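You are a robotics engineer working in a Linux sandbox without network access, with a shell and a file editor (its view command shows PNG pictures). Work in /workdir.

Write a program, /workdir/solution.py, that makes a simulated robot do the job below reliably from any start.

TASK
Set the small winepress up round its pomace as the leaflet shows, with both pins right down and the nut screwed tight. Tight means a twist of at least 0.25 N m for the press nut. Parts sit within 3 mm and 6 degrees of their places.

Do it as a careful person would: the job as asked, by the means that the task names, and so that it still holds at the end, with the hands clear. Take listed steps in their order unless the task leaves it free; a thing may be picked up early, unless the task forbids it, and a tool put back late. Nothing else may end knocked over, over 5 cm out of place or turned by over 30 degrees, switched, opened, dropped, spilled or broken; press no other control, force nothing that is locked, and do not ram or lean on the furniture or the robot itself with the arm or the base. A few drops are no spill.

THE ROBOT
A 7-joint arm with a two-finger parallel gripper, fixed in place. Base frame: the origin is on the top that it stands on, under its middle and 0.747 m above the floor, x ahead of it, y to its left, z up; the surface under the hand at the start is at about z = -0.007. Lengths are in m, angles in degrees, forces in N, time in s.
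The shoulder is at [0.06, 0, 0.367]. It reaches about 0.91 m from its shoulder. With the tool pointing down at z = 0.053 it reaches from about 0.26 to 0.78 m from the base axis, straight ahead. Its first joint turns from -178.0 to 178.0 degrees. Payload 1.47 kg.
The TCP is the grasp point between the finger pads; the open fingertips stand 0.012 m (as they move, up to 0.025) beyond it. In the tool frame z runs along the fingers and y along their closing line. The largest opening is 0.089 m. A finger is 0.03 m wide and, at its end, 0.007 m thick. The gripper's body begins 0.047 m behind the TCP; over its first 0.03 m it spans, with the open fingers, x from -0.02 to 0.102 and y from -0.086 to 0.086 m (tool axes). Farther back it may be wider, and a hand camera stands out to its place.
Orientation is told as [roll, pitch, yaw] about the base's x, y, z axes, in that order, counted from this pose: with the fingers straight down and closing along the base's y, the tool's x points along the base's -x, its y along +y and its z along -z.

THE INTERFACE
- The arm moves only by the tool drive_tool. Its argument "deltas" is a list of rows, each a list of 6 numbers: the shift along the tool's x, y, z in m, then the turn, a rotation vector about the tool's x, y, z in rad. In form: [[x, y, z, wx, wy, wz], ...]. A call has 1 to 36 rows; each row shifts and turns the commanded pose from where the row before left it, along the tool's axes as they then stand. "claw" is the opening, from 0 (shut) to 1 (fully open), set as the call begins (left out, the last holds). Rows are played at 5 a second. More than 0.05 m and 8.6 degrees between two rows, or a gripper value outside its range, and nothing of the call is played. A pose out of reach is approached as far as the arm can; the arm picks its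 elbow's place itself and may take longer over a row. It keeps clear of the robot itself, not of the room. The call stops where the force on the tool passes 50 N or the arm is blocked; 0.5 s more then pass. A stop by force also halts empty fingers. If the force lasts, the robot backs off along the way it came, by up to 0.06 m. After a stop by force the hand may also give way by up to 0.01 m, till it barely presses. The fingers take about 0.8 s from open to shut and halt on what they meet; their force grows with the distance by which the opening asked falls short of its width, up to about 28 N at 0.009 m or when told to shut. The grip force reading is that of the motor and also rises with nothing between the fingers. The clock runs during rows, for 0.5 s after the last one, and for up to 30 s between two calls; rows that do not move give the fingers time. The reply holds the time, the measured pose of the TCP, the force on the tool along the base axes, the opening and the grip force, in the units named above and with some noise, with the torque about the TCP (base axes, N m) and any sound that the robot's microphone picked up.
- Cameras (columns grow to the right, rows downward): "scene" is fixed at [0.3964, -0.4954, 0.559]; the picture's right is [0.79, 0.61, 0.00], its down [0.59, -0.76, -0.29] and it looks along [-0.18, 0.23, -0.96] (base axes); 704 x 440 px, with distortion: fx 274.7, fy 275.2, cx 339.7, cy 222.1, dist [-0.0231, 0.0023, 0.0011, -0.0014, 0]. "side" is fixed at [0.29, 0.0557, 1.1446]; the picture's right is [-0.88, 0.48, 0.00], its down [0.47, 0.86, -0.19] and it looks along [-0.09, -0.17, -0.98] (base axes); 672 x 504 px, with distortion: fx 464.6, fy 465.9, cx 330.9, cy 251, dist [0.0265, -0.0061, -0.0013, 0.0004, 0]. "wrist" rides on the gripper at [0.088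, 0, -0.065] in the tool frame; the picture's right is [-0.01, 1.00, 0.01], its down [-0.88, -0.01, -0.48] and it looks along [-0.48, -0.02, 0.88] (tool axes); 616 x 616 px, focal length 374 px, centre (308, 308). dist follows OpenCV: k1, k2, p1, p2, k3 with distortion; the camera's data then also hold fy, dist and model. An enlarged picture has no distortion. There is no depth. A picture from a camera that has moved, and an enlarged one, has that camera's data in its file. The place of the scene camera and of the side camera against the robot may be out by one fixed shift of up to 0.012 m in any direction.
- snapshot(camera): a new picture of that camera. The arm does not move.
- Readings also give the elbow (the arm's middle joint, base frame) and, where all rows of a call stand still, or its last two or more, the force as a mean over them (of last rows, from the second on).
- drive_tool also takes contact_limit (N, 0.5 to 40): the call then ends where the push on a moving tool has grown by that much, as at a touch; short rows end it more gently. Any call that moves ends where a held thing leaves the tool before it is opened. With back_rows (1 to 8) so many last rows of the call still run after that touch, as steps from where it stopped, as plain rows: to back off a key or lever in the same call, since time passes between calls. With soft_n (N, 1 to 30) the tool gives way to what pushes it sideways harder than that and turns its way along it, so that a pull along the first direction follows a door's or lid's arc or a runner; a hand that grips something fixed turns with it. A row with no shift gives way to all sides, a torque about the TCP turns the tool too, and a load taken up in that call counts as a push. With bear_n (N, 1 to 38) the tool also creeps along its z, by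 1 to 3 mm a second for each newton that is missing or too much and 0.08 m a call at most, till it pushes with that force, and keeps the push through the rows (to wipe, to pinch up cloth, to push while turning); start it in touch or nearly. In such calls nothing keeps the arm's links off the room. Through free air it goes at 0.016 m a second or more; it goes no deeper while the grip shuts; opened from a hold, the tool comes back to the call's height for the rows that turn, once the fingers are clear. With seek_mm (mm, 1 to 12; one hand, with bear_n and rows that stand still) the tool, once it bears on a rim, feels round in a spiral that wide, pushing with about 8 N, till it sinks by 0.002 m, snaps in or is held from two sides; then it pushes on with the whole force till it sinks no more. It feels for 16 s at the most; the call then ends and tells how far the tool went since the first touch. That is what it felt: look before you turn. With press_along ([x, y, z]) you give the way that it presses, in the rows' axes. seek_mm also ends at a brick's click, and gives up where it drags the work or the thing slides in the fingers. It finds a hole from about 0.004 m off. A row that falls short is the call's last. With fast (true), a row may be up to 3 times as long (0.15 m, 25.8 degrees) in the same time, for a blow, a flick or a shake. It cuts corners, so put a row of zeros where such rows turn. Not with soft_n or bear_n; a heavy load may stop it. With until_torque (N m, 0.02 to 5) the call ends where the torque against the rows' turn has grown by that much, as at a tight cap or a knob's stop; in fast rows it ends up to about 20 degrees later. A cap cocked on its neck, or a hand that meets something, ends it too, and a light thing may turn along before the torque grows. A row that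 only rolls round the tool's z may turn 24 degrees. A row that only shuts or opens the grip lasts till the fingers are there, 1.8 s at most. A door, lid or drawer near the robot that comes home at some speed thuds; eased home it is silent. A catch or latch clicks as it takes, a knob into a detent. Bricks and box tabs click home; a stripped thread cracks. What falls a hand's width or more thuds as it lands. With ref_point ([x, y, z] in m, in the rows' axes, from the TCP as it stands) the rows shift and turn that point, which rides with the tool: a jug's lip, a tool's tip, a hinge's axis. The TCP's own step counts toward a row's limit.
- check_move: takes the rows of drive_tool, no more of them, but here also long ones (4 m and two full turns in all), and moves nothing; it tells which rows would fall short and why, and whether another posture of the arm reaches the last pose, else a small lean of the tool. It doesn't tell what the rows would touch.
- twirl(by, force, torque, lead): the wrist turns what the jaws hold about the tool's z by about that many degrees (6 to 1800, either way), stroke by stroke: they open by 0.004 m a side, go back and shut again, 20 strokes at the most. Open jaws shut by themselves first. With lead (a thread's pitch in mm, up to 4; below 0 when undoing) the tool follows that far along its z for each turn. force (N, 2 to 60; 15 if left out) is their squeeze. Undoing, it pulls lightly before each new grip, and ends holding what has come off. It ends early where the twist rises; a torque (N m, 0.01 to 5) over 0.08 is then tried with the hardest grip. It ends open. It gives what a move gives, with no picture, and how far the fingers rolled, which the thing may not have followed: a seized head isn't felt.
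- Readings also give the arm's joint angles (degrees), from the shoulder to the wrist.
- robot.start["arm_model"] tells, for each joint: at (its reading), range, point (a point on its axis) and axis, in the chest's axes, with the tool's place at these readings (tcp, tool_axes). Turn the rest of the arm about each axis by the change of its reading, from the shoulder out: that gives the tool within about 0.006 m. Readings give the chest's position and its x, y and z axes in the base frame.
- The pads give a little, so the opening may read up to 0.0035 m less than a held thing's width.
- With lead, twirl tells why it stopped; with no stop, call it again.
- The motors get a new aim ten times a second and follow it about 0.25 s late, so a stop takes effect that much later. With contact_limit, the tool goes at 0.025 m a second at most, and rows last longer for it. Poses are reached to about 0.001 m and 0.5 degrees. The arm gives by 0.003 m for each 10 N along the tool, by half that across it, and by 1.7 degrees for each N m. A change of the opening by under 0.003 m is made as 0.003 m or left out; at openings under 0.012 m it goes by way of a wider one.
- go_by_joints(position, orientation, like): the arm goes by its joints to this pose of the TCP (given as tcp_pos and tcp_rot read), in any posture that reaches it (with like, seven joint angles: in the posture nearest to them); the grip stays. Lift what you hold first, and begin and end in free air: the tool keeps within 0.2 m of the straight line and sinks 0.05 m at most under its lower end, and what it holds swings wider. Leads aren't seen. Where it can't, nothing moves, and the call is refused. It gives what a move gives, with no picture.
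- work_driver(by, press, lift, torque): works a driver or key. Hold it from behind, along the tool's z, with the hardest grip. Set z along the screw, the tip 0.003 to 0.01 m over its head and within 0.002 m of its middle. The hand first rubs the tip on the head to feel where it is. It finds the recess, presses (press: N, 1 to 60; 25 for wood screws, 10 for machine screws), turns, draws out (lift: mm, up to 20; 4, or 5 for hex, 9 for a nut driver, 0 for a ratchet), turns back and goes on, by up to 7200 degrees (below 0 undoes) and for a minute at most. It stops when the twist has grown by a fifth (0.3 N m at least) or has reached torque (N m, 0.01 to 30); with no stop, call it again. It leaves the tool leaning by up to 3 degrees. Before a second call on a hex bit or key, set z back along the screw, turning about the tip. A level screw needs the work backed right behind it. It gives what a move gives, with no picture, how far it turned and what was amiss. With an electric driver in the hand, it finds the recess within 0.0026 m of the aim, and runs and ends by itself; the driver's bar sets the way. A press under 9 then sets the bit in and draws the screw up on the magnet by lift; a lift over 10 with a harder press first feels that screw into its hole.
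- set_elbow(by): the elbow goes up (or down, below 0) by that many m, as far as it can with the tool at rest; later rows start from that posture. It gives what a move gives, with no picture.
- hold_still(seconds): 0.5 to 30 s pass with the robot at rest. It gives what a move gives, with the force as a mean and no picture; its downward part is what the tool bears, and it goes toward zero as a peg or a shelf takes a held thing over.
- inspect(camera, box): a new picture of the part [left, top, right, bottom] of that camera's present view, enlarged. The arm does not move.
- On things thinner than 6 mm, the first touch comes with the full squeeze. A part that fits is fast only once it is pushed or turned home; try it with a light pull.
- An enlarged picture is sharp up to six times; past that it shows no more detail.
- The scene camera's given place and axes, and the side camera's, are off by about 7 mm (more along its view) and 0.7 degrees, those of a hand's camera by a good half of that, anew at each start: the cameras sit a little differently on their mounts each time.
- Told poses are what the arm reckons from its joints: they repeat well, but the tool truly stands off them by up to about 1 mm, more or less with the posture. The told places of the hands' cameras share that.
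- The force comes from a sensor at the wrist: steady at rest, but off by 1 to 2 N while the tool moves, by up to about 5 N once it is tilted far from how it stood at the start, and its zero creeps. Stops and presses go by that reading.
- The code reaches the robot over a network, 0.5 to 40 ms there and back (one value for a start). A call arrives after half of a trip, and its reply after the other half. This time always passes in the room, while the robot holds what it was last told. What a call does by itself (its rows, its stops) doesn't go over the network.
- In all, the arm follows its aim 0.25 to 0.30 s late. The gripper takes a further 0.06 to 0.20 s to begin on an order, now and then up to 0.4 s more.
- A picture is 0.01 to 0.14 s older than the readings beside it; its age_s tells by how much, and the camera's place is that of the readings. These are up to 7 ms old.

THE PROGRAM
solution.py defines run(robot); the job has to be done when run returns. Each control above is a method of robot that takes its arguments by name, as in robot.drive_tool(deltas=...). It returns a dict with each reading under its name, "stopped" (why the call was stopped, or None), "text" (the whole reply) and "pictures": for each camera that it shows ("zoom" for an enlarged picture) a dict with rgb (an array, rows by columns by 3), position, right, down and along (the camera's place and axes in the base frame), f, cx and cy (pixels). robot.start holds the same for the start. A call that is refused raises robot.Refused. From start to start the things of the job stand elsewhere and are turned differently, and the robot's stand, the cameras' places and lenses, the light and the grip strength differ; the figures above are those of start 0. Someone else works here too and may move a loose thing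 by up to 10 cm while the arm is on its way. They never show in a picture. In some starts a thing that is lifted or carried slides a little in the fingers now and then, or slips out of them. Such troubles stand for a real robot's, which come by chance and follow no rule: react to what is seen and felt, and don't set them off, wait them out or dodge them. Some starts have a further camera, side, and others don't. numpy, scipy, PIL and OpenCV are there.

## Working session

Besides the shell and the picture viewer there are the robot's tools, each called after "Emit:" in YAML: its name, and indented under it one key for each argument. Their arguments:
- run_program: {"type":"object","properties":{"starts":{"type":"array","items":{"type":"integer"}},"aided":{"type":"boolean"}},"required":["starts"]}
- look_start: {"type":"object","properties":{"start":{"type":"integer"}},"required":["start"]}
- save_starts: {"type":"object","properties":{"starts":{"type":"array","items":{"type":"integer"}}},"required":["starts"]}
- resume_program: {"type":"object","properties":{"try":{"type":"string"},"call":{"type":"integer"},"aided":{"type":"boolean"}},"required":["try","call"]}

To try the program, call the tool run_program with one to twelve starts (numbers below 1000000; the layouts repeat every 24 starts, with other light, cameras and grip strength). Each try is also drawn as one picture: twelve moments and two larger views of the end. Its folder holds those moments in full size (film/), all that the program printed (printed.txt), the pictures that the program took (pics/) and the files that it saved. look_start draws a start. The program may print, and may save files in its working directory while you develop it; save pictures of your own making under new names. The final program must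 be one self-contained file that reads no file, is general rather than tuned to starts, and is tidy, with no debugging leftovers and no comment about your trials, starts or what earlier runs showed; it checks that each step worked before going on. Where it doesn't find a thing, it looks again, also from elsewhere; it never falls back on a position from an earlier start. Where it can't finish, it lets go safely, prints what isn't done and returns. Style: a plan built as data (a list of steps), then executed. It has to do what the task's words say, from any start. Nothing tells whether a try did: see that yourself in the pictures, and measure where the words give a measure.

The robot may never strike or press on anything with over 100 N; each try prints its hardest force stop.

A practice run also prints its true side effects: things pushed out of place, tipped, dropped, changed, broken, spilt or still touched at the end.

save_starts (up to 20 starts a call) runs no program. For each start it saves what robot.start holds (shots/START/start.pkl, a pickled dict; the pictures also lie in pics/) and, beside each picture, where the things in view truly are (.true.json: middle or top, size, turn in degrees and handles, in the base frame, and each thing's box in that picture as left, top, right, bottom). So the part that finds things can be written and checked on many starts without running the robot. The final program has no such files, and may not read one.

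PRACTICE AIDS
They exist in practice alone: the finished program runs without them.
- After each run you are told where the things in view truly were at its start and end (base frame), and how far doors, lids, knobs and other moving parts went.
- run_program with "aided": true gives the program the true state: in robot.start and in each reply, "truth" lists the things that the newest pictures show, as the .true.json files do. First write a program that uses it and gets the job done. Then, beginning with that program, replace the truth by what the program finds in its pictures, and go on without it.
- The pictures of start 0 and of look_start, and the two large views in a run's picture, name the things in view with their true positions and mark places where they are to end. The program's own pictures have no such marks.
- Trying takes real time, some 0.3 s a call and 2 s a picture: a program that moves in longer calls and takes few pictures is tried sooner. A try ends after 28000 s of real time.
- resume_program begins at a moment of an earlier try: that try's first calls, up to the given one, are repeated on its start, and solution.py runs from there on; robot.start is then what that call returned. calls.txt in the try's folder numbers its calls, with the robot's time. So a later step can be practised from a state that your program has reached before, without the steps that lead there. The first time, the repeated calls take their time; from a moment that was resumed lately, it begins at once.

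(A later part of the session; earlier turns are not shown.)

```bash
cd /workdir && wc -l src/*.py dev/*.py dev/*.sh && cat src/a_geom.py src/b_models.py
```

```text
   205 src/a_geom.py
   256 src/b_models.py
   249 src/c_view.py
   214 src/d_find.py
   148 src/e_arm.py
   221 src/f_plan.py
   408 src/g_job.py
    27 dev/cal0.py
    25 dev/cal1.py
    14 dev/cal2.py
    23 dev/carve0.py
    23 dev/det0.py
    19 dev/det1.py
    27 dev/det2.py
    63 dev/dims.py
    11 dev/dims2.py
     8 dev/grips.py
    15 dev/held.py
    12 dev/hoop.py
    30 dev/lay.py
    51 dev/lib.py
    65 dev/lib0.py
    41 dev/meas.py
    12 dev/mont.py
    18 dev/plan0.py
     9 dev/q.py
    14 dev/t1.py
    29 dev/t2.py
    12 dev/t3.py
    23 dev/t4.py
    22 dev/t5.py
    32 dev/t6.py
    25 dev/t7.py
   111 dev/trace.py
    16 dev/why.py
     3 dev/build.sh
     3 dev/sum.sh
  2484 total
"""Sets the small winepress up round its pomace: cage halves, pins, boards, blocks, plate and nut.

Every part has a model made of convex solids. The hand camera finds a part by laying the model's
edges over its pictures; the same models keep the hand clear of things. Poses are 4 x 4 matrices
in the robot's base frame, lengths are in metres (shapes in millimetres), angles in degrees.
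"""
import itertools
from dataclasses import dataclass, field
from functools import cached_property, lru_cache

import cv2
import numpy as np
from scipy.sparse import csr_matrix
from scipy.sparse.csgraph import dijkstra
from scipy.spatial import ConvexHull, cKDTree
from scipy.spatial.transform import Rotation

MM = 0.001


class Trouble(Exception):
    """A step did not go as it should."""


# ---------------------------------------------------------------- poses

def shift(x=0.0, y=0.0, z=0.0):
    pose = np.eye(4)
    pose[:3, 3] = x, y, z
    return pose


def turn(axis, degrees):
    i, j = {"x": (1, 2), "y": (2, 0), "z": (0, 1)}[axis]
    pose = np.eye(4)
    pose[i, i] = pose[j, j] = np.cos(np.radians(degrees))
    pose[j, i] = np.sin(np.radians(degrees))
    pose[i, j] = -pose[j, i]
    return pose


def from_twist(twist):
    """The pose that has this shift and rotation vector."""
    pose = shift(*twist[:3])
    pose[:3, :3] = Rotation.from_rotvec(twist[3:]).as_matrix()
    return pose


def to_twist(pose):
    return np.r_[pose[:3, 3], Rotation.from_matrix(pose[:3, :3]).as_rotvec()]


def inverse(pose):
    back = np.eye(4)
    back[:3, :3] = pose[:3, :3].T
    back[:3, 3] = -pose[:3, 3] @ pose[:3, :3]
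    return back


def apply(pose, points):
    return np.asarray(points) @ pose[:3, :3].T + pose[:3, 3]


def norm(vectors):
    return np.linalg.norm(vectors, axis=-1)


def unit(vectors):
    return vectors / np.maximum(norm(vectors), 1e-12)[..., None]


def wrap(degrees):
    return (degrees + 180.0) % 360.0 - 180.0


def bearing(vector):
    return np.degrees(np.arctan2(vector[1], vector[0]))


def yaw_of(pose):
    return bearing(pose[:, 0])


def tilt_of(pose):
    return np.degrees(np.arccos(np.clip(pose[2, 2], -1, 1)))


def apart(a, b):
    """The distance and the angle between two poses."""
    twist = to_twist(inverse(a) @ b)
    return norm(twist[:3]), np.degrees(norm(twist[3:]))


def thinned(points, cell):
    """Indices of about one point in each cell."""
    return np.unique(np.round(points / cell).astype(int), axis=0, return_index=True)[1]


# ---------------------------------------------------------------- shapes

def box(xs, ys, zs):
    return np.array(list(itertools.product(xs, ys, zs)), float)


def arc(radius, z, x=0.0, y=0.0, start=0.0, end=360.0, sides=24):
    angles = np.radians(np.linspace(start, end, sides + 1))
    return np.c_[x + radius * np.cos(angles), y + radius * np.sin(angles), np.full(sides + 1, z)]


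def lathe(profile, x=0.0, y=0.0, sides=20):
    return np.vstack([arc(radius, z, x, y, sides=sides)[:-1] for radius, z in profile])


def ball(radius, x, z):
    angles = np.radians(np.arange(-78.75, 90, 22.5))
    return lathe(zip(radius * np.cos(angles), z + radius * np.sin(angles)), x, sides=14)


class Shape:
    """Convex solids (paint, corners), sampled along their edges and faces.

    lines are further edges that lie in level faces; fillers are solids without edges to go by.
    """

    def __init__(self, solids, lines=(), fillers=(), step=2.5):
        self.hulls, edges, skin = [], [], []
        for index, (paint, corners) in enumerate([*solids, *fillers]):
            hull = ConvexHull(corners * MM)
            self.hulls.append(planes_of(hull))
            edges += [(index, *edge) for edge in self._edges(hull) if index < len(solids)]
            skin += [(paint, *spot) for spot in self._skin(hull, 1.5 * step * MM)]
        up = np.array([0.0, 0.0, 1.0])
        edges += [(-1, a * MM, b * MM, up, up) for line in lines for a, b in zip(line, line[1:])]
        samples = []
        for owner, a, b, left, right in edges:
            count = max(1, round(norm(b - a) / (step * MM)))
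            samples += [np.r_[a + (b - a) * (k + 0.5) / count, unit(b - a), left, right, norm(b - a) / count, owner]
                        for k in range(count)]
        samples = np.array(samples)
        samples = samples[self.distance(samples[:, :3]) > -0.2 * MM]
        self.points, self.tangents, self.left, self.right = np.split(samples[:, :12], 4, axis=1)
        self.lengths = samples[:, 12]
        self.sharp = (samples[:, 13] < 0) | ((self.left * self.right).sum(1) < 0.75)
        paints, spots, normals = map(np.array, zip(*skin))
        keep = thinned(spots, 1.5 * step * MM)
        keep = keep[self.distance(spots[keep]) > -0.2 * MM]
        self.paints, self.spots, self.normals = paints[keep], spots[keep], normals[keep]
        rims = self.points[self.sharp]
        self.cloud = np.vstack([self.spots, rims[thinned(rims, step * MM)]])
        self.coarse = self.cloud[thinned(self.cloud, 0.018)]
        self.middle = (self.cloud.min(0) + self.cloud.max(0)) / 2
        self.radius = norm(self.cloud - self.middle).max()

    @staticmethod
    def _edges(hull):
        for face, others in enumerate(hull.neighbors):
            for corner, other in enumerate(others):
                left, right = hull.equations[[face, other], :3]
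                if other > face and left @ right < 0.9999:
                    yield (*hull.points[np.delete(hull.simplices[face], corner)], left, right)

    @staticmethod
    def _skin(hull, step):
        for corners, plane in zip(hull.points[hull.simplices], hull.equations):
            count = int(np.ceil(norm(np.cross(*(corners[1:] - corners[0]))) / step ** 2))
            weights = (0.3 + np.outer(np.arange(count), [0.7549, 0.5698])) % 1
            weights = np.where(weights.sum(1, keepdims=True) > 1, 1 - weights, weights)
            for spot in corners[0] + weights @ (corners[1:] - corners[0]):
                yield spot, plane[:3]

    def distance(self, points):
        return hull_distance(self.hulls, points)

    def laid(self, tilt):
        """The pose in which the shape, so tilted, stands on the level z = 0 with its middle over the origin."""
        return shift(*-apply(tilt, self.middle)[:2], -apply(tilt, self.cloud)[:, 2].min()) @ tilt

    def outline(self, eye):
        """Which edge samples face this eye, and which of them lie on a solid's silhouette."""
        sight = eye - self.points
        left, right = (sight * self.left).sum(1) > 0, (sight * self.right).sum(1) > 0
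        return (left != right) | (left & right & self.sharp), left != right


def planes_of(hull):
    return np.unique(hull.equations.round(6), axis=0)


def hull_distance(hulls, points):
    """How far the points lie outside the nearest convex hull, at least."""
    return np.min([(planes[:, :3] @ points.T + planes[:, 3:]).max(0) for planes in hulls], axis=0)


def hidden(hulls, points, eye, margin=-0.3 * MM):
    """Which points lie behind one of the convex hulls, grown by the margin."""
    behind = np.zeros(len(points), bool)
    for planes in hulls:
        here = planes[:, :3] @ points.T + planes[:, 3:] - margin
        there = (planes[:, :3] @ eye + planes[:, 3] - margin)[:, None]
        crossing = np.abs(here) / (np.abs(here) + np.abs(there) + 1e-12)
        enter = np.where(here > 0, np.where(there > 0, 2.0, crossing), 0.0).max(0)
        leave = np.where((here <= 0) & (there > 0), crossing, 1.0).min(0)
        behind |= enter < leave
    return behind


# ---------------------------------------------------------------- the hand

DOWN = turn("x", 180)
WIDEST = 89.0
FINGER_HULLS = 10
CAMERA = np.array([0.088, 0.0, -0.065])


def fingertip(opening):
    """How far the fingertips stand beyond the TCP (mm) at this opening (mm): they swing on 55 mm links."""
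    return np.sqrt(55.0 ** 2 - (opening / 2 - 9.0) ** 2) - 30.0


@lru_cache(maxsize=None)
def hand_solids(opening):
    """Corners of the fingers, the palm, the wrist and the camera in the tool's axes (mm)."""
    half, tip = opening / 2, fingertip(opening)
    swing = np.degrees(np.arcsin(35.5 / 55) - np.arcsin((half - 9) / 55))
    joint = box([-15, 15], [half + 6, half + 18], [tip - 52, tip - 41])
    knuckle = [[x, y, z] for x in (-7, 7) for y, z in ((0, -6), (50, 13), (53, 22), (42, 45), (31, 38))]
    finger = [box([-16, 16], [half, half + 7], [tip - 40, tip]),
              box([-9, 9], [half + 7, half + 14], [tip - 42, tip - 8.5]),
              np.vstack([joint, joint + [0, 15, -15]]),
              np.vstack([joint, box([-15, 15], [14, 26], [-76])]),
              apply(turn("x", swing), knuckle) + [0, 35, -91]]
    palm = np.vstack([box([-23, 23], [-52, 52], [-47]), box([-38, 38], [-50, 50], [-130, -150])])
    camera = box([70, 116], [-20, 20], [-104, -60])
    bracket = np.vstack([box([30], [-8, 8], [-135, -115]), box([85], [-12, 12], [-100, -80])])
    return (finger + [corners * [1, -1, 1] for corners in finger]
            + [palm, camera, bracket, box([-59, -30], [-18, 18], [-123, -81]), box([-42, 42], [-42, 42], [-250, -150])])


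@lru_cache(maxsize=None)
def hand_corners(opening):
    return np.vstack(hand_solids(opening)) * MM


@lru_cache(maxsize=None)
def hand_hulls(opening):
    return [planes_of(ConvexHull(corners * MM)) for corners in hand_solids(opening)]


@lru_cache(maxsize=None)
def hand_cloud(opening):
    return Shape([("grey", corners) for corners in hand_solids(opening)], step=16.0).coarse


def stand_shape():
    """The robot's own plate, foot and camera pole."""
    solids = [box([-138, 140], [-131, 218], [72, 100]), lathe([(116, 0), (116, 72)]),
              lathe([(68, 100), (68, 430)], 60), lathe([(25, 100), (25, 600)], -100, 170)]
    return Shape([("grey", corners) for corners in solids], step=8.0)


# ---------------------------------------------------------------- the parts

TRAY_FLOOR, POMACE_TOP, SPINDLE_TOP, SOCKET_X = 45.0, 119.5, 218.0, 85.0
HALF_HEIGHT, TOP_LUG = 110.0, 99.5
PIN_SHAFT, PIN_LENGTH = 96.0, 119.0
BOARD_HEIGHT, BLOCK_HEIGHT, BLOCK_X, PLATE_HEIGHT = 15.5, 34.0, 28.0, 28.0


def base_marks():
    """The sockets and the spout, which tell how the base is turned."""
    sockets = (SOCKET_X, -SOCKET_X)
    solids = [("red", lathe([(8.9, TRAY_FLOOR - 1), (8.9, 60.8)], x)) for x in sockets]
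    solids += [("red", box([9 * side, 12 * side], [111, 137.6], [40, 52.8])) for side in (1, -1)]
    return solids, [arc(3.5, 60.8, x, sides=12) for x in sockets]


def base_shape():
    solids, lines = base_marks()
    solids += [("steel", lathe([(7, POMACE_TOP), (7, 212.5), (4.1, SPINDLE_TOP)]))]
    lines += [arc(radius, 58.7, start=95, end=445, sides=72) for radius in (113, 107.8)]
    lines += [arc(54.8, POMACE_TOP, sides=36)]
    fillers = [("red", lathe([(113, 40), (113, TRAY_FLOOR)], sides=36)),
               ("wood", lathe([(57, TRAY_FLOOR), (57, 105), (54.6, POMACE_TOP)], sides=24))]
    fillers += [("red", np.vstack([arc(radius, z, start=a, end=a + 15, sides=1) for radius in (108.8, 113)
                                   for z in (TRAY_FLOOR, 58.6)])) for a in np.arange(97.5, 440, 15)]
    return Shape(solids, lines, fillers, step=3.0)


def half_shape():
    stave = np.vstack([box([62], [-9.4, 9.4], [0, HALF_HEIGHT]), box([70.2], [-10.5, 10.5], [0, HALF_HEIGHT])])
    lugs = [(1, 24.8), (1, 90.0), (-1, 34.4), (-1, TOP_LUG)]
    hoops = [(18.0, 34.4), (83.5, TOP_LUG)]
    solids = [("wood", apply(turn("z", angle), stave)) for angle in range(10, 180, 20)]
    solids += [("red", lathe([(8.7, z - 6.5), (8.7, z)], side * SOCKET_X)) for side, z in lugs]
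    lines = [arc(3.7, z, side * SOCKET_X, sides=12) for side, z in lugs]
    lines += [line for low, high in hoops
              for line in (arc(73, low, end=180, sides=27), arc(71.4, high, end=180, sides=9))]
    fillers = [("red", np.vstack([arc(73, z, start=angle, end=angle + 20, sides=3) for z in hoop]
                                 + [arc(71, z, start=angle, end=angle + 20, sides=1) for z in hoop]))
               for hoop in hoops for angle in range(0, 180, 20)]
    fillers += [("red", np.vstack([box([side * x], [y], [z - 6.5, z]) for x, y in ((72, 3), (79, 3), (83, 8), (67, 27))]))
                for side, z in lugs]
    return Shape(solids, lines, fillers, step=3.0)


def board_shape():
    outline = [np.vstack([arc(57.9, z, start=1, end=179, sides=18)]) for z in (0, BOARD_HEIGHT)]
    knob = lathe([(7.5, BOARD_HEIGHT), (7.5, 42.1), (5.6, 45)], y=38)
    return Shape([("wood", np.vstack(outline)), ("knob", knob)], [arc(9, BOARD_HEIGHT, start=10, end=170, sides=8)])


def nut_shape():
    bar = apply(turn("y", 90), lathe([(5.7, -54), (5.7, 54)], -21, sides=14))
    solids = [lathe([(16, 0), (16, 28)], sides=24), bar, ball(9.6, 54, 21), ball(9.6, -54, 21)]
    return Shape([("red", corners) for corners in solids], [arc(7.3, 28)])


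def pin_shape():
    return Shape([("steel", lathe([(1.5, 0), (3, 4), (3, PIN_SHAFT)], sides=14)),
                  ("brass", lathe([(5.5, PIN_SHAFT), (8, 98.1), (8, 116.2), (6.2, PIN_LENGTH)]))])


def plate_shape():
    return Shape([("grey", lathe([(48, 0), (48, 6)], sides=48)),
                  ("grey", lathe([(15.5, 6), (15.5, PLATE_HEIGHT)], sides=24))], [arc(7.9, PLATE_HEIGHT)])


def wooden_box(x, y, z):
    return Shape([("wood", box([-x / 2, x / 2], [-y / 2, y / 2], [0, z]))])


# ---------------------------------------------------------------- how the parts are held

@dataclass(eq=False)
class Grip:
    """A way to hold a part: the tool's pose in the part's axes, the pinched point in the tool's, the width (mm)."""
    tool: np.ndarray
    anchor: np.ndarray
    width: int
    cost: float
    lifts: bool = True

    @property
    def opening(self):
        return min(self.width + 10, int(WIDEST))


def pinches(point, width, headings, leans, depth, aside=0.0, cost=0.0, axes=np.eye(4), lifts=True):
    """Grips on a point of a part, which lies depth from the fingertips and aside of their middle (mm).

    A heading is the side that the camera is on; a lean below zero brings the camera over the part.
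    Both are counted from a hand that comes down the z of the given axes.
    """
    anchor = shift(aside * MM, 0, (fingertip(width) - depth) * MM)
    return [Grip(shift(*np.array(point) * MM) @ axes @ turn("z", heading) @ turn("y", lean) @ DOWN @ inverse(anchor),
                 anchor, width, cost + min((lean / 25) ** 2, 4), lifts) for heading in headings for lean in leans]


def half_grips():
    """By the top of a stave, or by an end stave between its lugs."""
    grips = []
    for angle in range(30, 151, 20):
        stave, headings, cost = turn("z", angle), (angle - 90, angle + 90), abs(angle - 90) / 15
        for lean in (-35, -26, -18, 18, 26, 35):
            grips += pinches(apply(stave, [65.8, 0, 101]), 12, headings, [lean], 10, lean / 10, cost + lean / 100)
        for lean in (-52, 52):
            grips += pinches(apply(stave, [65.8, 0, 104]), 12, headings, [lean], 10, lean / 6, cost + 2)
    for (angle, heading, z), lean in itertools.product(((10, -80, 54), (170, -100, 64)), (58, 72, 108)):
        point = apply(turn("z", angle), [66.1, 0, z + (lean - 90) / 4])
        grips += pinches(point, 8, [heading], [lean], 3, cost=5) + pinches(point, 8, [heading + 180], [-lean], 3, cost=5)
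    return grips


def pin_grips():
    """By the head, from above or, where the pin lies flat, with a corner of the pads; the shaft serves for pulling."""
    grips = (pinches((0, 0, 108), 16, [0], (0, -8, 8), 9, aside=-5)
             + pinches((0, 0, 112), 16, [0], (-35, -28, -20, 0, 20, 30), 3.5, cost=0.6)
             + pinches((0, 0, 110), 16, [0], (-35, -28, -20, -10), 7, aside=6, cost=0.4))
    for lean, depth, aside in ((32, 5, 13), (45, 3.7, 12.3), (58, 3, 11), (72, 2.7, 7.5), (87, 5, 0), (105, 2.7, -6)):
        grips += [grip for side in (1, -1) for grip in pinches((0, 0, 107.5), 16, [0], [side * lean], depth, -side * aside, 2)]
    for z, heading in itertools.product((15, 50), (0, 180)):
        grips += pinches((0, 0, z), 6, [heading], [0], 1.2, cost=4, axes=turn("y", 93), lifts=False)
    return grips + [grip for side in (1, -1) for grip in pinches((0, 0, 10), 6, [0], [side * 130], 0.8, side * 15, 5, lifts=False)]


def board_grips():
    """By the knob, or by the faces where the board has fallen over."""
    headings, leans = range(0, 360, 15), (-55, -40, -30, -20, -10, 0, 10, 20, 30, 40)
    grips = pinches((0, 38, 36), 15, headings, leans, 7) + pinches((0, 38, 40), 15, headings, leans, 2, cost=1.5)
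    for angle in (15, 40, 140, 165):
        rim = turn("z", angle - 90)
        grips += pinches(apply(rim, [0, 49, 7.7]), 15, (0, 180), (-25, 0, 25), 5, cost=6, axes=rim @ turn("x", -90))
    return grips


def block_grips():
    """By the ends or by the sides; the steep ones serve to turn the block over."""
    leans = (-35, -25, -15, -8, 0, 8, 15, 25, 35)
    return (pinches((0, 0, 28), 78, [0], leans, 4) + pinches((0, 0, 30), 78, [0], leans, 2, cost=0.7)
            + pinches((0, 0, 23), 24, [90], leans, 9, cost=0.3)
            + pinches((0, 0, 17), 78, [0], (-60, -45, -30, 30, 45, 60), -4, cost=2)
            + pinches((0, 24, 22), 24, [90], (0, 30, 45, 60), 4, cost=2)
            + pinches((0, -24, 22), 24, [90], (0, -30, -45, -60), 4, cost=2)
            + pinches((3, 0, 17), 34, [90], (-35, -15, 0, 25), 2, cost=3, axes=turn("y", 90)))


def plate_grips():
    """By the hub, or across the rim where the plate lies on its hub."""
    return (pinches((0, 0, 19), 31, [0], (0, -8, 8), 9) + pinches((0, 0, 21), 31, [0], (-35, -25, -15, 15, 25, 35), 5)
            + pinches((0, 0, 23), 31, [0], [-55], 3, cost=2))


def nut_grips():
    """By the hub, or by a ball for pulling. Only the first grip serves for screwing."""
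    return (pinches((0, 0, 17), 31, [0], [0], 10)
            + pinches((0, 0, 19), 31, (0, -22, 22), (-45, -35, -25, -15, 15, 25, 35), 7)
            + pinches((0, 0, 8), 31, [0], (-145, -130, -115, 115, 130, 145), 4, cost=2)
            + pinches((54, 0, 21), 19, range(-60, 61, 15), (0, 30, 45, 58), 4, 5, cost=4, lifts=False)
            + pinches((54, 0, 21), 19, range(120, 241, 15), (0, -30, -45, -58), 4, -5, cost=4, lifts=False))


@dataclass(eq=False)
class Kind:
    """A sort of thing. It looks the same after a turn by its symmetry; 0 stands for any turn.

    tumbles are the tilts in which it may come to rest, other than upright.
    """
    name: str
    shape: Shape
    count: int
    symmetry: int
    grips: list = field(default_factory=list)
    tumbles: list = field(default_factory=list)
    reversible: bool = False

    @cached_property
    def turns(self):
        """The turns that leave the thing as it looks."""
        over = shift(z=2 * self.shape.middle[2]) @ turn("y", 180)
        return [turn("z", angle) @ side for side in [np.eye(4), over][:1 + self.reversible]
                for angle in range(0, 360, self.symmetry or 15)]

    @cached_property
    def rests(self):
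        return [np.eye(4)] + [turn(axis, angle) for axis, angle in self.tumbles]

    @cached_property
    def slants(self):
        """Tilts all round, some twenty degrees apart."""
        return [turn("y", tilt) @ turn("z", side) for tilt in range(0, 101 if self.reversible else 181, 20)
                for side in np.linspace(0, self.symmetry, 2 + int(self.symmetry * np.sin(np.radians(tilt)) / 24))[:-1]]


BASE = Kind("press base", base_shape(), 1, 360)
HALF = Kind("cage half", half_shape(), 2, 360, half_grips(), [("x", -90), ("x", 90), ("x", 180)])
PIN = Kind("pin", pin_shape(), 2, 0, pin_grips(), [("y", 87)])
PIN_BLOCK = Kind("pin block", wooden_box(90, 40, 40), 1, 180)
BOARD = Kind("board", board_shape(), 2, 360, board_grips(), [("x", 137), ("x", 90)])
BLOCK = Kind("block", wooden_box(24, 78, BLOCK_HEIGHT), 2, 180, block_grips(), [("y", 90), ("x", 90)], True)
PLATE = Kind("plate", plate_shape(), 1, 0, plate_grips(), [("x", 180)])
NUT = Kind("nut", nut_shape(), 1, 180, nut_grips(), [("x", 171), ("x", 90)])
```

```bash
cd /workdir && cat src/c_view.py src/d_find.py
```

```text
# ---------------------------------------------------------------- pictures

def warped(image, warp, size):
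    return cv2.warpPerspective(image, warp, tuple(size), flags=cv2.INTER_LINEAR | cv2.WARP_INVERSE_MAP)


def blurred(image, width):
    return cv2.GaussianBlur(image, (0, 0), width)


class View:
    """A picture of the hand camera, with the hand as it stood."""

    def __init__(self, picture, mount, tool, opening):
        self.rgb = np.ascontiguousarray(picture["rgb"], np.uint8)
        self.told = shift(*picture["position"])
        self.told[:3, :3] = Rotation.from_matrix(np.c_[picture["right"], picture["down"], picture["along"]]).as_matrix()
        self.pose = self.told @ mount
        self.focal = picture["f"]
        self.centre = np.array([picture["cx"], picture["cy"]]) - 0.5
        self.size = np.array(self.rgb.shape[1::-1])
        self.tool, self.opening = tool, opening
        self.lab = cv2.cvtColor(blurred(self.rgb.astype(np.float32) / 255, 0.7), cv2.COLOR_RGB2Lab)

    @property
    def eye(self):
        return self.pose[:3, 3]

    def project(self, points):
        local = (points - self.eye) @ self.pose[:3, :3]
        return self.centre + self.focal * local[..., :2] / np.maximum(local[..., 2:], 1e-3)

    def on_level(self, pixels, z):
        """Where the rays through these pixels meet the level z."""
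        rays = np.c_[(pixels - self.centre) / self.focal, np.ones(len(pixels))] @ self.pose[:3, :3].T
        return self.eye + rays * (z - self.eye[2]) / rays[:, 2:]

    def covers(self, pixels, border=4):
        return ((pixels > border) & (pixels < self.size - 1 - border)).all(-1)

    def colours(self, pixels):
        grid = np.asarray(pixels, np.float32).reshape(len(pixels), -1, 2)
        found = cv2.remap(self.lab, grid, None, cv2.INTER_LINEAR, borderMode=cv2.BORDER_REPLICATE)
        return found.reshape(*pixels.shape[:-1], 3)

    def warp(self, corner, cell):
        """The map from cells of the level through the corner to pixels."""
        lens = np.array([[self.focal, 0, self.centre[0]], [0, self.focal, self.centre[1]], [0, 0, 1]])
        return lens @ self.pose[:3, :3].T @ np.c_[[cell, 0, 0], [0, cell, 0], corner - self.eye]

    def plan(self, image, corner, cell, size):
        """The image laid out on the level through the corner: columns run along x, rows along y."""
        return warped(image, self.warp(corner, cell), size)

    def patch(self, solids, pose):
        """The pixels that these convex solids cover."""
        mask = np.zeros(self.lab.shape[:2], np.float32)
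        for corners in solids:
            points = apply(pose, corners)
            if ((points - self.eye) @ self.pose[:3, 2]).min() > 0.01:
                cv2.fillConvexPoly(mask, cv2.convexHull(self.project(points).round().astype(np.int32)), 1.0)
        return mask

    @cached_property
    def clear(self):
        """The pixels that the hand leaves free."""
        hand = hand_solids(self.opening)[:FINGER_HULLS] + [box([-26, 26], [-52, 52], [-47, -70])]
        return 1 - cv2.dilate(self.patch([corners * MM for corners in hand], self.tool), np.ones((13, 13)))

    @cached_property
    def strokes(self):
        """For each of eight directions on the level, how well each pixel shows an edge that runs so."""
        dx, dy = (cv2.Sobel(self.lab, -1, *order, scale=1 / 8) for order in ((1, 0), (0, 1)))
        tensor = ((dx + 1j * dy) ** 2).sum(2)
        slope, strength = np.sqrt(tensor), np.sqrt(np.abs(tensor))
        columns, rows = np.meshgrid(*(np.arange(n) - c for n, c in zip(self.size, self.centre)))
        normal = np.dstack([slope.real, slope.imag, -(slope.real * columns + slope.imag * rows) / self.focal])
        run = np.arctan2(normal @ self.pose[1, :3], normal @ self.pose[0, :3]).astype(np.float32) + np.pi / 2
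        strength = self.clear * strength ** 2 / (strength ** 2 + 6)
        return [strength * np.maximum(np.cos(2 * run - k * np.pi / 4), 0) ** 3 for k in range(8)]

    def shows(self, shape, pose, local, others):
        """Which of these points of a shape are in the picture and hidden by nothing."""
        points = apply(pose, local)
        seen = self.covers(self.project(points))
        seen[seen] = ~hidden(shape.hulls, local[seen], apply(inverse(pose), self.eye))
        sight = apply(pose, shape.middle) - self.eye
        screens = [(hand_hulls(self.opening)[:FINGER_HULLS + 1], self.tool)]
        for other, place in others:
            towards = apply(place, other.middle) - self.eye
            share = np.clip(towards @ sight / (sight @ sight), 0, 1)
            if norm(towards - share * sight) < other.radius + share * shape.radius:
                screens.append((other.hulls, place))
        for hulls, place in screens:
            back = inverse(place)
            seen[seen] = ~hidden(hulls, apply(back, points[seen]), apply(back, self.eye), 0.5 * MM)
        return seen

    def edges(self, shape, pose, others=()):
        """Indices of the shape's edge samples that can be seen."""
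        facing = np.flatnonzero(shape.outline(apply(inverse(pose), self.eye))[0])
        return facing[self.shows(shape, pose, shape.points[facing], others)]

    def share(self, shape, pose, others):
        """How much of a shape is in sight."""
        facing = (unit(apply(inverse(pose), self.eye) - shape.spots) * shape.normals).sum(1) > 0.4
        spots = shape.spots[facing][::3]
        spots = spots[~hidden(shape.hulls, spots, apply(inverse(pose), self.eye))]
        return self.shows(shape, pose, spots, others).sum() / max(len(spots), 1)

    def probe(self, shape, pose, index, reach):
        """Edge samples as pixels, with their normals, their weights and the contrast across each.

        The normals of near samples are longer than a pixel, as if these were seen from farther off.
        """
        points = apply(pose, shape.points[index])
        pixels, scale = self.project(points), np.maximum(0.16 / ((points - self.eye) @ self.pose[:3, 2:3]), 1)
        run = self.project(points + shape.tangents[index] @ pose[:3, :3].T * shape.lengths[index, None]) - pixels
        along = unit(run) * scale
        across = along[:, ::-1] * [1, -1]
        line = pixels[:, None] + np.arange(-reach - 1, reach + 1.25, 0.5)[:, None] * across[:, None]
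        before, on, after = (self.colours(line + k * along[:, None]) for k in (-1.5, 0, 1.5))
        profile = (before + on + after) / 3
        contrast = norm(profile[:, 2:] - profile[:, :-2]) - norm(after - before)[:, 1:-1] / 3
        return pixels, across, np.minimum(norm(run / scale) / 4, 1.5), np.maximum(contrast, 0)

    def match(self, shape, pose, index, reach):
        """For edge samples: the pixel of the likeliest edge near each, a gauge across it and its weight."""
        pixels, across, weights, contrast = self.probe(shape, pose, index, reach)
        offsets = np.arange(-reach, reach + 0.25, 0.5)
        low, mid, high = contrast[:, :-2], contrast[:, 1:-1], contrast[:, 2:]
        merit = np.where((mid >= low) & (mid > high) & (mid > 0.8), mid / (mid + 5), 0)
        pick = np.arange(len(index)), (merit * np.exp(-0.7 * (offsets / reach) ** 2)).argmax(1)
        fine = 0.25 * (high - low)[pick] / np.maximum((2 * mid - low - high)[pick], 1e-6)
        found = offsets[pick[1]] + np.clip(fine, -0.25, 0.25)
        return pixels + found[:, None] * across, across / norm(across)[:, None] ** 2, weights * merit[pick]


def align(shape, place, size, views, others, reaches):
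    """The state at which the poses place(state, view) lay the shape's edges on those of the pictures.

    The state is counted in units of its likely error, so what the pictures leave open stays at zero.
    """
    state = np.zeros(size)
    for count, reach in enumerate(reaches):
        if count % 2 == 0:
            seen = [(view, view.edges(shape, place(state, view), others)) for view in views]
        slopes, misses, weights = [], [], []
        for view, index in seen:
            if len(index) < 8:
                continue
            found, across, weight = view.match(shape, place(state, view), index, reach)
            here, *nudged = (view.project(apply(place(state + nudge, view), shape.points[index]))
                             for nudge in [0, *0.01 * np.eye(size)])
            slopes.append(((np.array(nudged) - here) * across).sum(2).T / 0.01)
            misses.append(((found - here) * across).sum(1))
            weights.append(weight)
        if not slopes:
            break
        slope, miss, weight = np.vstack(slopes), np.concatenate(misses), np.concatenate(weights)
        step = np.zeros(size)
        for width in (1.0, 0.6, 0.4, 0.3, 0.3):
            trust = 0.5 * weight / (1 + ((miss - slope @ step) / (width * reach)) ** 2)
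            step = np.linalg.solve((slope.T * trust) @ slope + np.eye(size), (slope.T * trust) @ miss - state)
        state += step
    return state


def twist_scale(freedom):
    return np.r_[np.array(freedom[:3]) * MM, np.radians(freedom[3:])]


def fit(shape, pose, views, freedom, others=(), reaches=(8, 5, 3, 2, 1.5), frame=None):
    """Moves a pose till the shape's edges lie on those of the pictures.

    freedom gives the likely error of the pose (3 x mm, 3 x degrees) in the frame's axes;
    without a frame these are the robot's axes, put at the shape's middle.
    """
    frame = shift(*apply(pose, shape.middle)) if frame is None else frame
    local, scale = inverse(frame) @ pose, twist_scale(freedom)

    def place(state, view=None):
        return frame @ from_twist(state * scale) @ local

    return place(align(shape, place, 6, views, others, reaches))


def calibrate(shape, pose, views):
    """The pose of an upright shape seen from all round, and how the camera sits off its told place."""
    scale = np.r_[twist_scale((8, 8, 8, 0.03, 0.03, 4)), twist_scale((4, 4, 4, 0.6, 0.6, 0.6))]

    def place(state, view):
        pose_error, mount = map(from_twist, np.split(state * scale, 2))
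        return view.pose @ inverse(view.told @ mount) @ pose @ pose_error

    pose_error, mount = map(from_twist, np.split(align(shape, place, 12, views, (), (14, 10, 8, 6, 4, 3, 2, 1.5)) * scale, 2))
    return pose @ pose_error, mount


def support(shape, pose, views, others=()):
    """The share of the shape's visible edges that the pictures show."""
    met = total = 0.0
    for view in views:
        index = view.edges(shape, pose, others)
        if len(index) < 8:
            continue
        slack = np.clip(round(1.2 * MM * view.focal / norm(apply(pose, shape.middle) - view.eye)) / 2, 1, 3)
        _, _, weights, contrast = view.probe(shape, pose, index, slack)
        low, mid, high = contrast[:, :-2], contrast[:, 1:-1], contrast[:, 2:]
        peak = np.where((mid >= low) & (mid > high), mid, 0).max(1)
        weights = weights * np.where(shape.outline(apply(inverse(pose), view.eye))[1][index], 1.0, 0.5)
        met += weights @ np.clip((peak - 0.7) / 2.3, 0, 1)
        total += weights.sum()
    return met / (total + 2)



PAINTS = {"red": (5, 52, 0.45, 9), "wood": (35, 125, 0.08, 0.9), "grey": (-180, 180, 0, 0.3)}


def likeness(shape, pose, views, others=()):
    """How well the pictures bear a shape out, by its edges and by the hue and strength of its paints."""
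    right = []
    for view in views:
        facing = (unit(apply(inverse(pose), view.eye) - shape.spots) * shape.normals).sum(1) > 0.4
        index = np.flatnonzero(facing & np.isin(shape.paints, list(PAINTS)))[::3]
        index = index[view.shows(shape, pose, shape.spots[index], others)]
        if len(index):
            light, *tint = view.colours(view.project(apply(pose, shape.spots[index]))).T
            first, last, weakest, strongest = np.array([PAINTS[paint] for paint in shape.paints[index]]).T
            hue, strength = bearing(tint), np.hypot(*tint) / (light + 16)
            right += list((hue >= first) & (hue <= last) & (strength >= weakest) & (strength <= strongest))
    return support(shape, pose, views, others) * (min(1.0, 0.6 + 0.6 * np.mean(right)) if right else 1.0)


def on_table(view, others, table):
    """The pixels that show the table top: there the grain agrees with that of another picture."""
    def grain(light, clear):
        light = np.log(light + 16)
        band = (blurred(light, 0.8) - blurred(light, 2.5)) * cv2.erode(clear, np.ones((7, 7)))
        return band / np.sqrt(blurred(band ** 2, 3) + 1e-6)

    own, agreement = grain(view.lab[..., 0], view.clear), 0
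    for other in others:
        warp = other.warp([0, 0, table], 1) @ np.linalg.inv(view.warp([0, 0, table], 1))
        theirs = grain(warped(other.lab[..., 0], warp, view.size), warped(other.clear, warp, view.size))
        agreement = np.maximum(agreement, blurred(own * theirs, 9))
    return (agreement > 0.33).astype(np.float32)


# ---------------------------------------------------------------- finding things

class Search:
    """Matches the level edges of shapes against pictures, over a patch of the table."""

    def __init__(self, views, low, high, table, cell):
        self.views, self.cell = views, cell
        self.corner = np.r_[low, table]
        self.size = np.ceil((np.array(high) - low) / cell).astype(int)
        self.layers = {}

    def layer(self, height):
        """The pictures' edges laid out on one level, by direction."""
        if height not in self.layers:
            corner, total, seen = self.corner + [0, 0, height], 0, 0
            for view in self.views:
                width = 1 + 2 * round(0.75 * self.cell * view.focal / max(view.eye[2] - corner[2], 0.1))
                spread = [cv2.dilate(image, np.ones((width, width))) for image in view.strokes]
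                total = total + np.array([view.plan(image, corner, self.cell, self.size) for image in spread])
                seen = seen + view.plan(view.clear, corner, self.cell, self.size)
            self.layers[height] = (total / (seen + 0.15) * 255).astype(np.uint8)
        return self.layers[height]

    def likely(self, shape, rest, symmetry, count):
        """The likeliest poses, with their scores, of a shape that lies over the table in the given way."""
        points, tangents = apply(rest, shape.points), shape.tangents @ rest[:3, :3].T
        above = apply(inverse(rest), apply(rest, shape.middle) + [0, 0, 10])
        upper = np.maximum(shape.left @ rest[2, :3], shape.right @ rest[2, :3]) > 0.1
        index = np.flatnonzero(shape.outline(above)[0] & upper & (np.abs(tangents[:, 2]) < 0.7))
        index = index[~hidden(shape.hulls, shape.points[index], above)]
        index = index[thinned(points[index], max(2 * self.cell, shape.lengths[index].sum() / 50))]
        layers = [self.layer(round(z / 0.005) * 0.005) for z in points[index, 2]]
        border = int(norm(points[:, :2]).max() / self.cell) + 2
        columns, rows = self.size - 2 * border
        best, yaws = np.zeros((rows, columns), np.uint16), np.zeros((rows, columns))
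        turns = max(1, round(np.radians(symmetry) * shape.radius / (2.5 * self.cell)))
        for yaw in np.arange(turns) * symmetry / turns:
            cells = (apply(turn("z", yaw), points[index]) / self.cell).round().astype(int) + border
            runs = ((bearing(tangents[index].T) + yaw) / 22.5).round().astype(int) % 8
            score = np.zeros_like(best)
            for layer, (x, y, _), run in zip(layers, cells, runs):
                score += layer[run, y:y + rows, x:x + columns]
            yaws[score > best] = yaw
            best = np.maximum(best, score)
        best, poses = blurred(best.astype(np.float32), 0.8), []
        for _ in range(count):
            _, score, _, (x, y) = cv2.minMaxLoc(best)
            cv2.circle(best, (x, y), round(0.02 / self.cell), 0.0, -1)
            place = self.corner + np.array([x + border, y + border, 0]) * self.cell
            poses.append((score / (len(index) + 8), shift(*place) @ turn("z", yaws[y, x]) @ rest))
        return poses

    def best(self, kind, tilts, count, height=0.0):
        """The likeliest poses of a thing at one of these tilts, whose lowest point is at this height."""
        rests = [shift(z=height) @ kind.shape.laid(tilt) for tilt in tilts]
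        found = [find for rest in rests for find in self.likely(kind.shape, rest, kind.symmetry, max(2, count // len(rests)))]
        return [pose for _, pose in sorted(found, key=lambda find: -find[0])[:count]]


@dataclass(eq=False)
class Thing:
    """A thing in the room. It moves with its holder: the arm, another thing or none."""
    kind: Kind
    local: np.ndarray
    holder: object = None
    seat: object = None

    @property
    def shape(self):
        return self.kind.shape

    @property
    def middle(self):
        return apply(self.pose, self.shape.middle)

    @property
    def pose(self):
        return self.local if self.holder is None else self.holder.pose @ self.local

    @pose.setter
    def pose(self, pose):
        self.local = pose if self.holder is None else inverse(self.holder.pose) @ pose

    def give_to(self, holder):
        pose, self.holder = self.pose, holder
        self.pose = pose


REACH_LOW, REACH_HIGH = np.array([-0.3, -1.0]), np.array([1.0, 1.0])
TALLEST = 0.32
SEEN, SURE = 0.55, 0.75
STANDING, LEANING, FREE = (4, 4, 0.3, 0.1, 0.1, 3), (3, 3, 0.5, 2, 2, 0.1), (4, 4, 4, 6, 6, 6)


class Scene:
    """What is known of the table: its height, the things on it, and the space that may hold others."""

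    def __init__(self):
        self.table = -0.005
        self.things, self.lost = [], []
        self.stand = stand_shape()
        self.unknown = cKDTree(np.empty((0, 3)))

    def all_of(self, kind):
        return [thing for thing in self.things if thing.kind is kind]

    def besides(self, *left_out):
        return [(self.stand, np.eye(4))] + [(thing.shape, thing.pose) for thing in self.things if thing not in left_out]

    def cloud(self, *left_out):
        return np.vstack([apply(pose, shape.cloud) for shape, pose in self.besides(*left_out)])

    def lose(self, thing):
        thing.give_to(None)
        thing.seat = None
        self.things.remove(thing)
        self.lost.append(thing)

    def measure(self, thing, views, freedom, frame=None, reaches=(10, 7, 5, 3, 2, 1.5)):
        """Brings a thing's pose up to date; False if the pictures do not show it about there."""
        others, best, most = self.besides(thing), None, SEEN
        frame = shift(*thing.middle) if frame is None else frame
        nudges = 2 * np.diag(twist_scale(freedom))[np.array(freedom) > 1]
        for nudge in [np.zeros(6), *nudges, *-nudges]:
            start = frame @ from_twist(nudge)
            pose = fit(thing.shape, start @ inverse(frame) @ thing.pose, views, freedom, others, reaches, start)
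            merit = likeness(thing.shape, pose, views, others) - 0.04 * nudge.any()
            if merit > most:
                best, most = pose, merit
            if most > 0.85:
                break
        if best is not None:
            thing.pose = best
        return best is not None

    def guesses(self, thing, search, close):
        """Lists of poses that a lost thing may have, the likelier lists first."""
        kind = thing.kind
        if kind is PIN:
            yield [block.pose @ shift(x, 0, 0.005) for block in self.all_of(PIN_BLOCK) for x in (-0.025, 0.025)]
        else:
            yield search.best(kind, kind.rests[:1], 6)
        if kind.tumbles:
            yield search.best(kind, kind.rests[1:], 9)
        if kind.tumbles and close:
            yield [shift(z=-fall) @ thing.pose for fall in np.arange(0, thing.pose[2, 3] - self.table, 0.008)]
            for height in (0.0, 0.045, 0.125, 0.02, 0.155, 0.07, 0.1, 0.18):
                yield search.best(kind, kind.slants, 16, height)

    def settle(self, kind, pose, views, close):
        """Fits a guess to the pictures; a thing that nearly lies flat on the table is taken to do so."""
        shape, others = kind.shape, self.besides()
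        if close:
            pose = fit(shape, pose, views, FREE, others, (8, 6, 4, 3, 2, 1.5))
            ups = np.array([(rest @ spin)[2, :3] for rest in kind.rests for spin in kind.turns]) @ pose[:3, :3].T
            up, middle = ups[ups[:, 2].argmax()], apply(pose, shape.middle)
            flat = shift(*middle[:2], self.table) @ shape.laid(from_twist([0, 0, 0, up[1], -up[0], 0]) @ pose)
            if up[2] < 0.998 or norm(apply(flat, shape.middle) - middle) > 2.5 * MM:
                return pose
            pose = flat
        return fit(shape, pose, views, STANDING, others, (6, 4, 3, 2))

    def gaps(self, points, *left_out):
        """How far each point lies outside the known things."""
        return np.min([shape.distance(apply(inverse(pose), points)) for shape, pose in self.besides(*left_out)], axis=0)

    def roofed(self, thing):
        """Whether something keeps a thing from being lifted."""
        body = apply(thing.pose, thing.shape.cloud)
        if self.stand.distance(body * [1, 1, 0] + [0, 0, 0.09]).min() < 0.008:
            return True
        return any((self.gaps(body + [0, 0, rise], thing) < -2 * MM).sum() > 3 for rise in np.arange(0.006, 0.06, 0.004))

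    def has_room(self, shape, pose):
        """Whether a shape could lie so: on the table or on a thing, and inside of none."""
        body = apply(pose, shape.cloud)
        gaps, height = self.gaps(body), body[:, 2].min() - self.table
        return (gaps < MM).mean() < 0.3 and height > -5 * MM and min(height, gaps.min()) < 5 * MM

    def find(self, thing, search, close):
        """Looks for a lost thing in pictures from afar, or in close ones, which show it at any slant too."""
        others, best, most = self.besides(), thing.pose, 0.0
        for guesses in self.guesses(thing, search, close):
            for pose in guesses:
                views = [view for view in search.views if view.covers(view.project(apply(pose, thing.shape.middle)), 10)]
                pose = self.settle(thing.kind, pose, views, close)
                merit = likeness(thing.shape, pose, views, others) if len(views) > close else 0.0
                if merit > most and self.has_room(thing.shape, pose):
                    best, most = pose, merit
            if most > (SURE if close else SEEN):
                break
        if most > SEEN or not close:
            thing.pose = best
        if most > SEEN:
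            self.lost.remove(thing)
            self.things.append(thing)

    def carve(self, views):
        """Keeps as unknown the space through which no picture shows the table or a known thing."""
        cell, masks, points = 0.02, [], []
        size = ((REACH_HIGH - REACH_LOW) / cell).astype(int)
        for view in views:
            known = view.patch([apply(pose, shape.cloud) for shape, pose in self.besides()[1:]], np.eye(4)) * view.clear
            mask = np.maximum(on_table(view, [other for other in views if other is not view], self.table), known)
            masks.append(blurred(mask, 10))
        free = False
        for z in self.table + np.arange(cell, TALLEST, cell):
            for view, mask in zip(views, masks):
                free |= view.plan(mask, np.r_[REACH_LOW, z], cell, size) > 0.7
            points += [np.r_[REACH_LOW + index * cell, z] for index in np.argwhere(~free.T)]
        points = np.array(points)
        self.unknown = cKDTree(points[cKDTree(self.stand.cloud[:, :2]).query(points[:, :2])[0] > 0.09])
```

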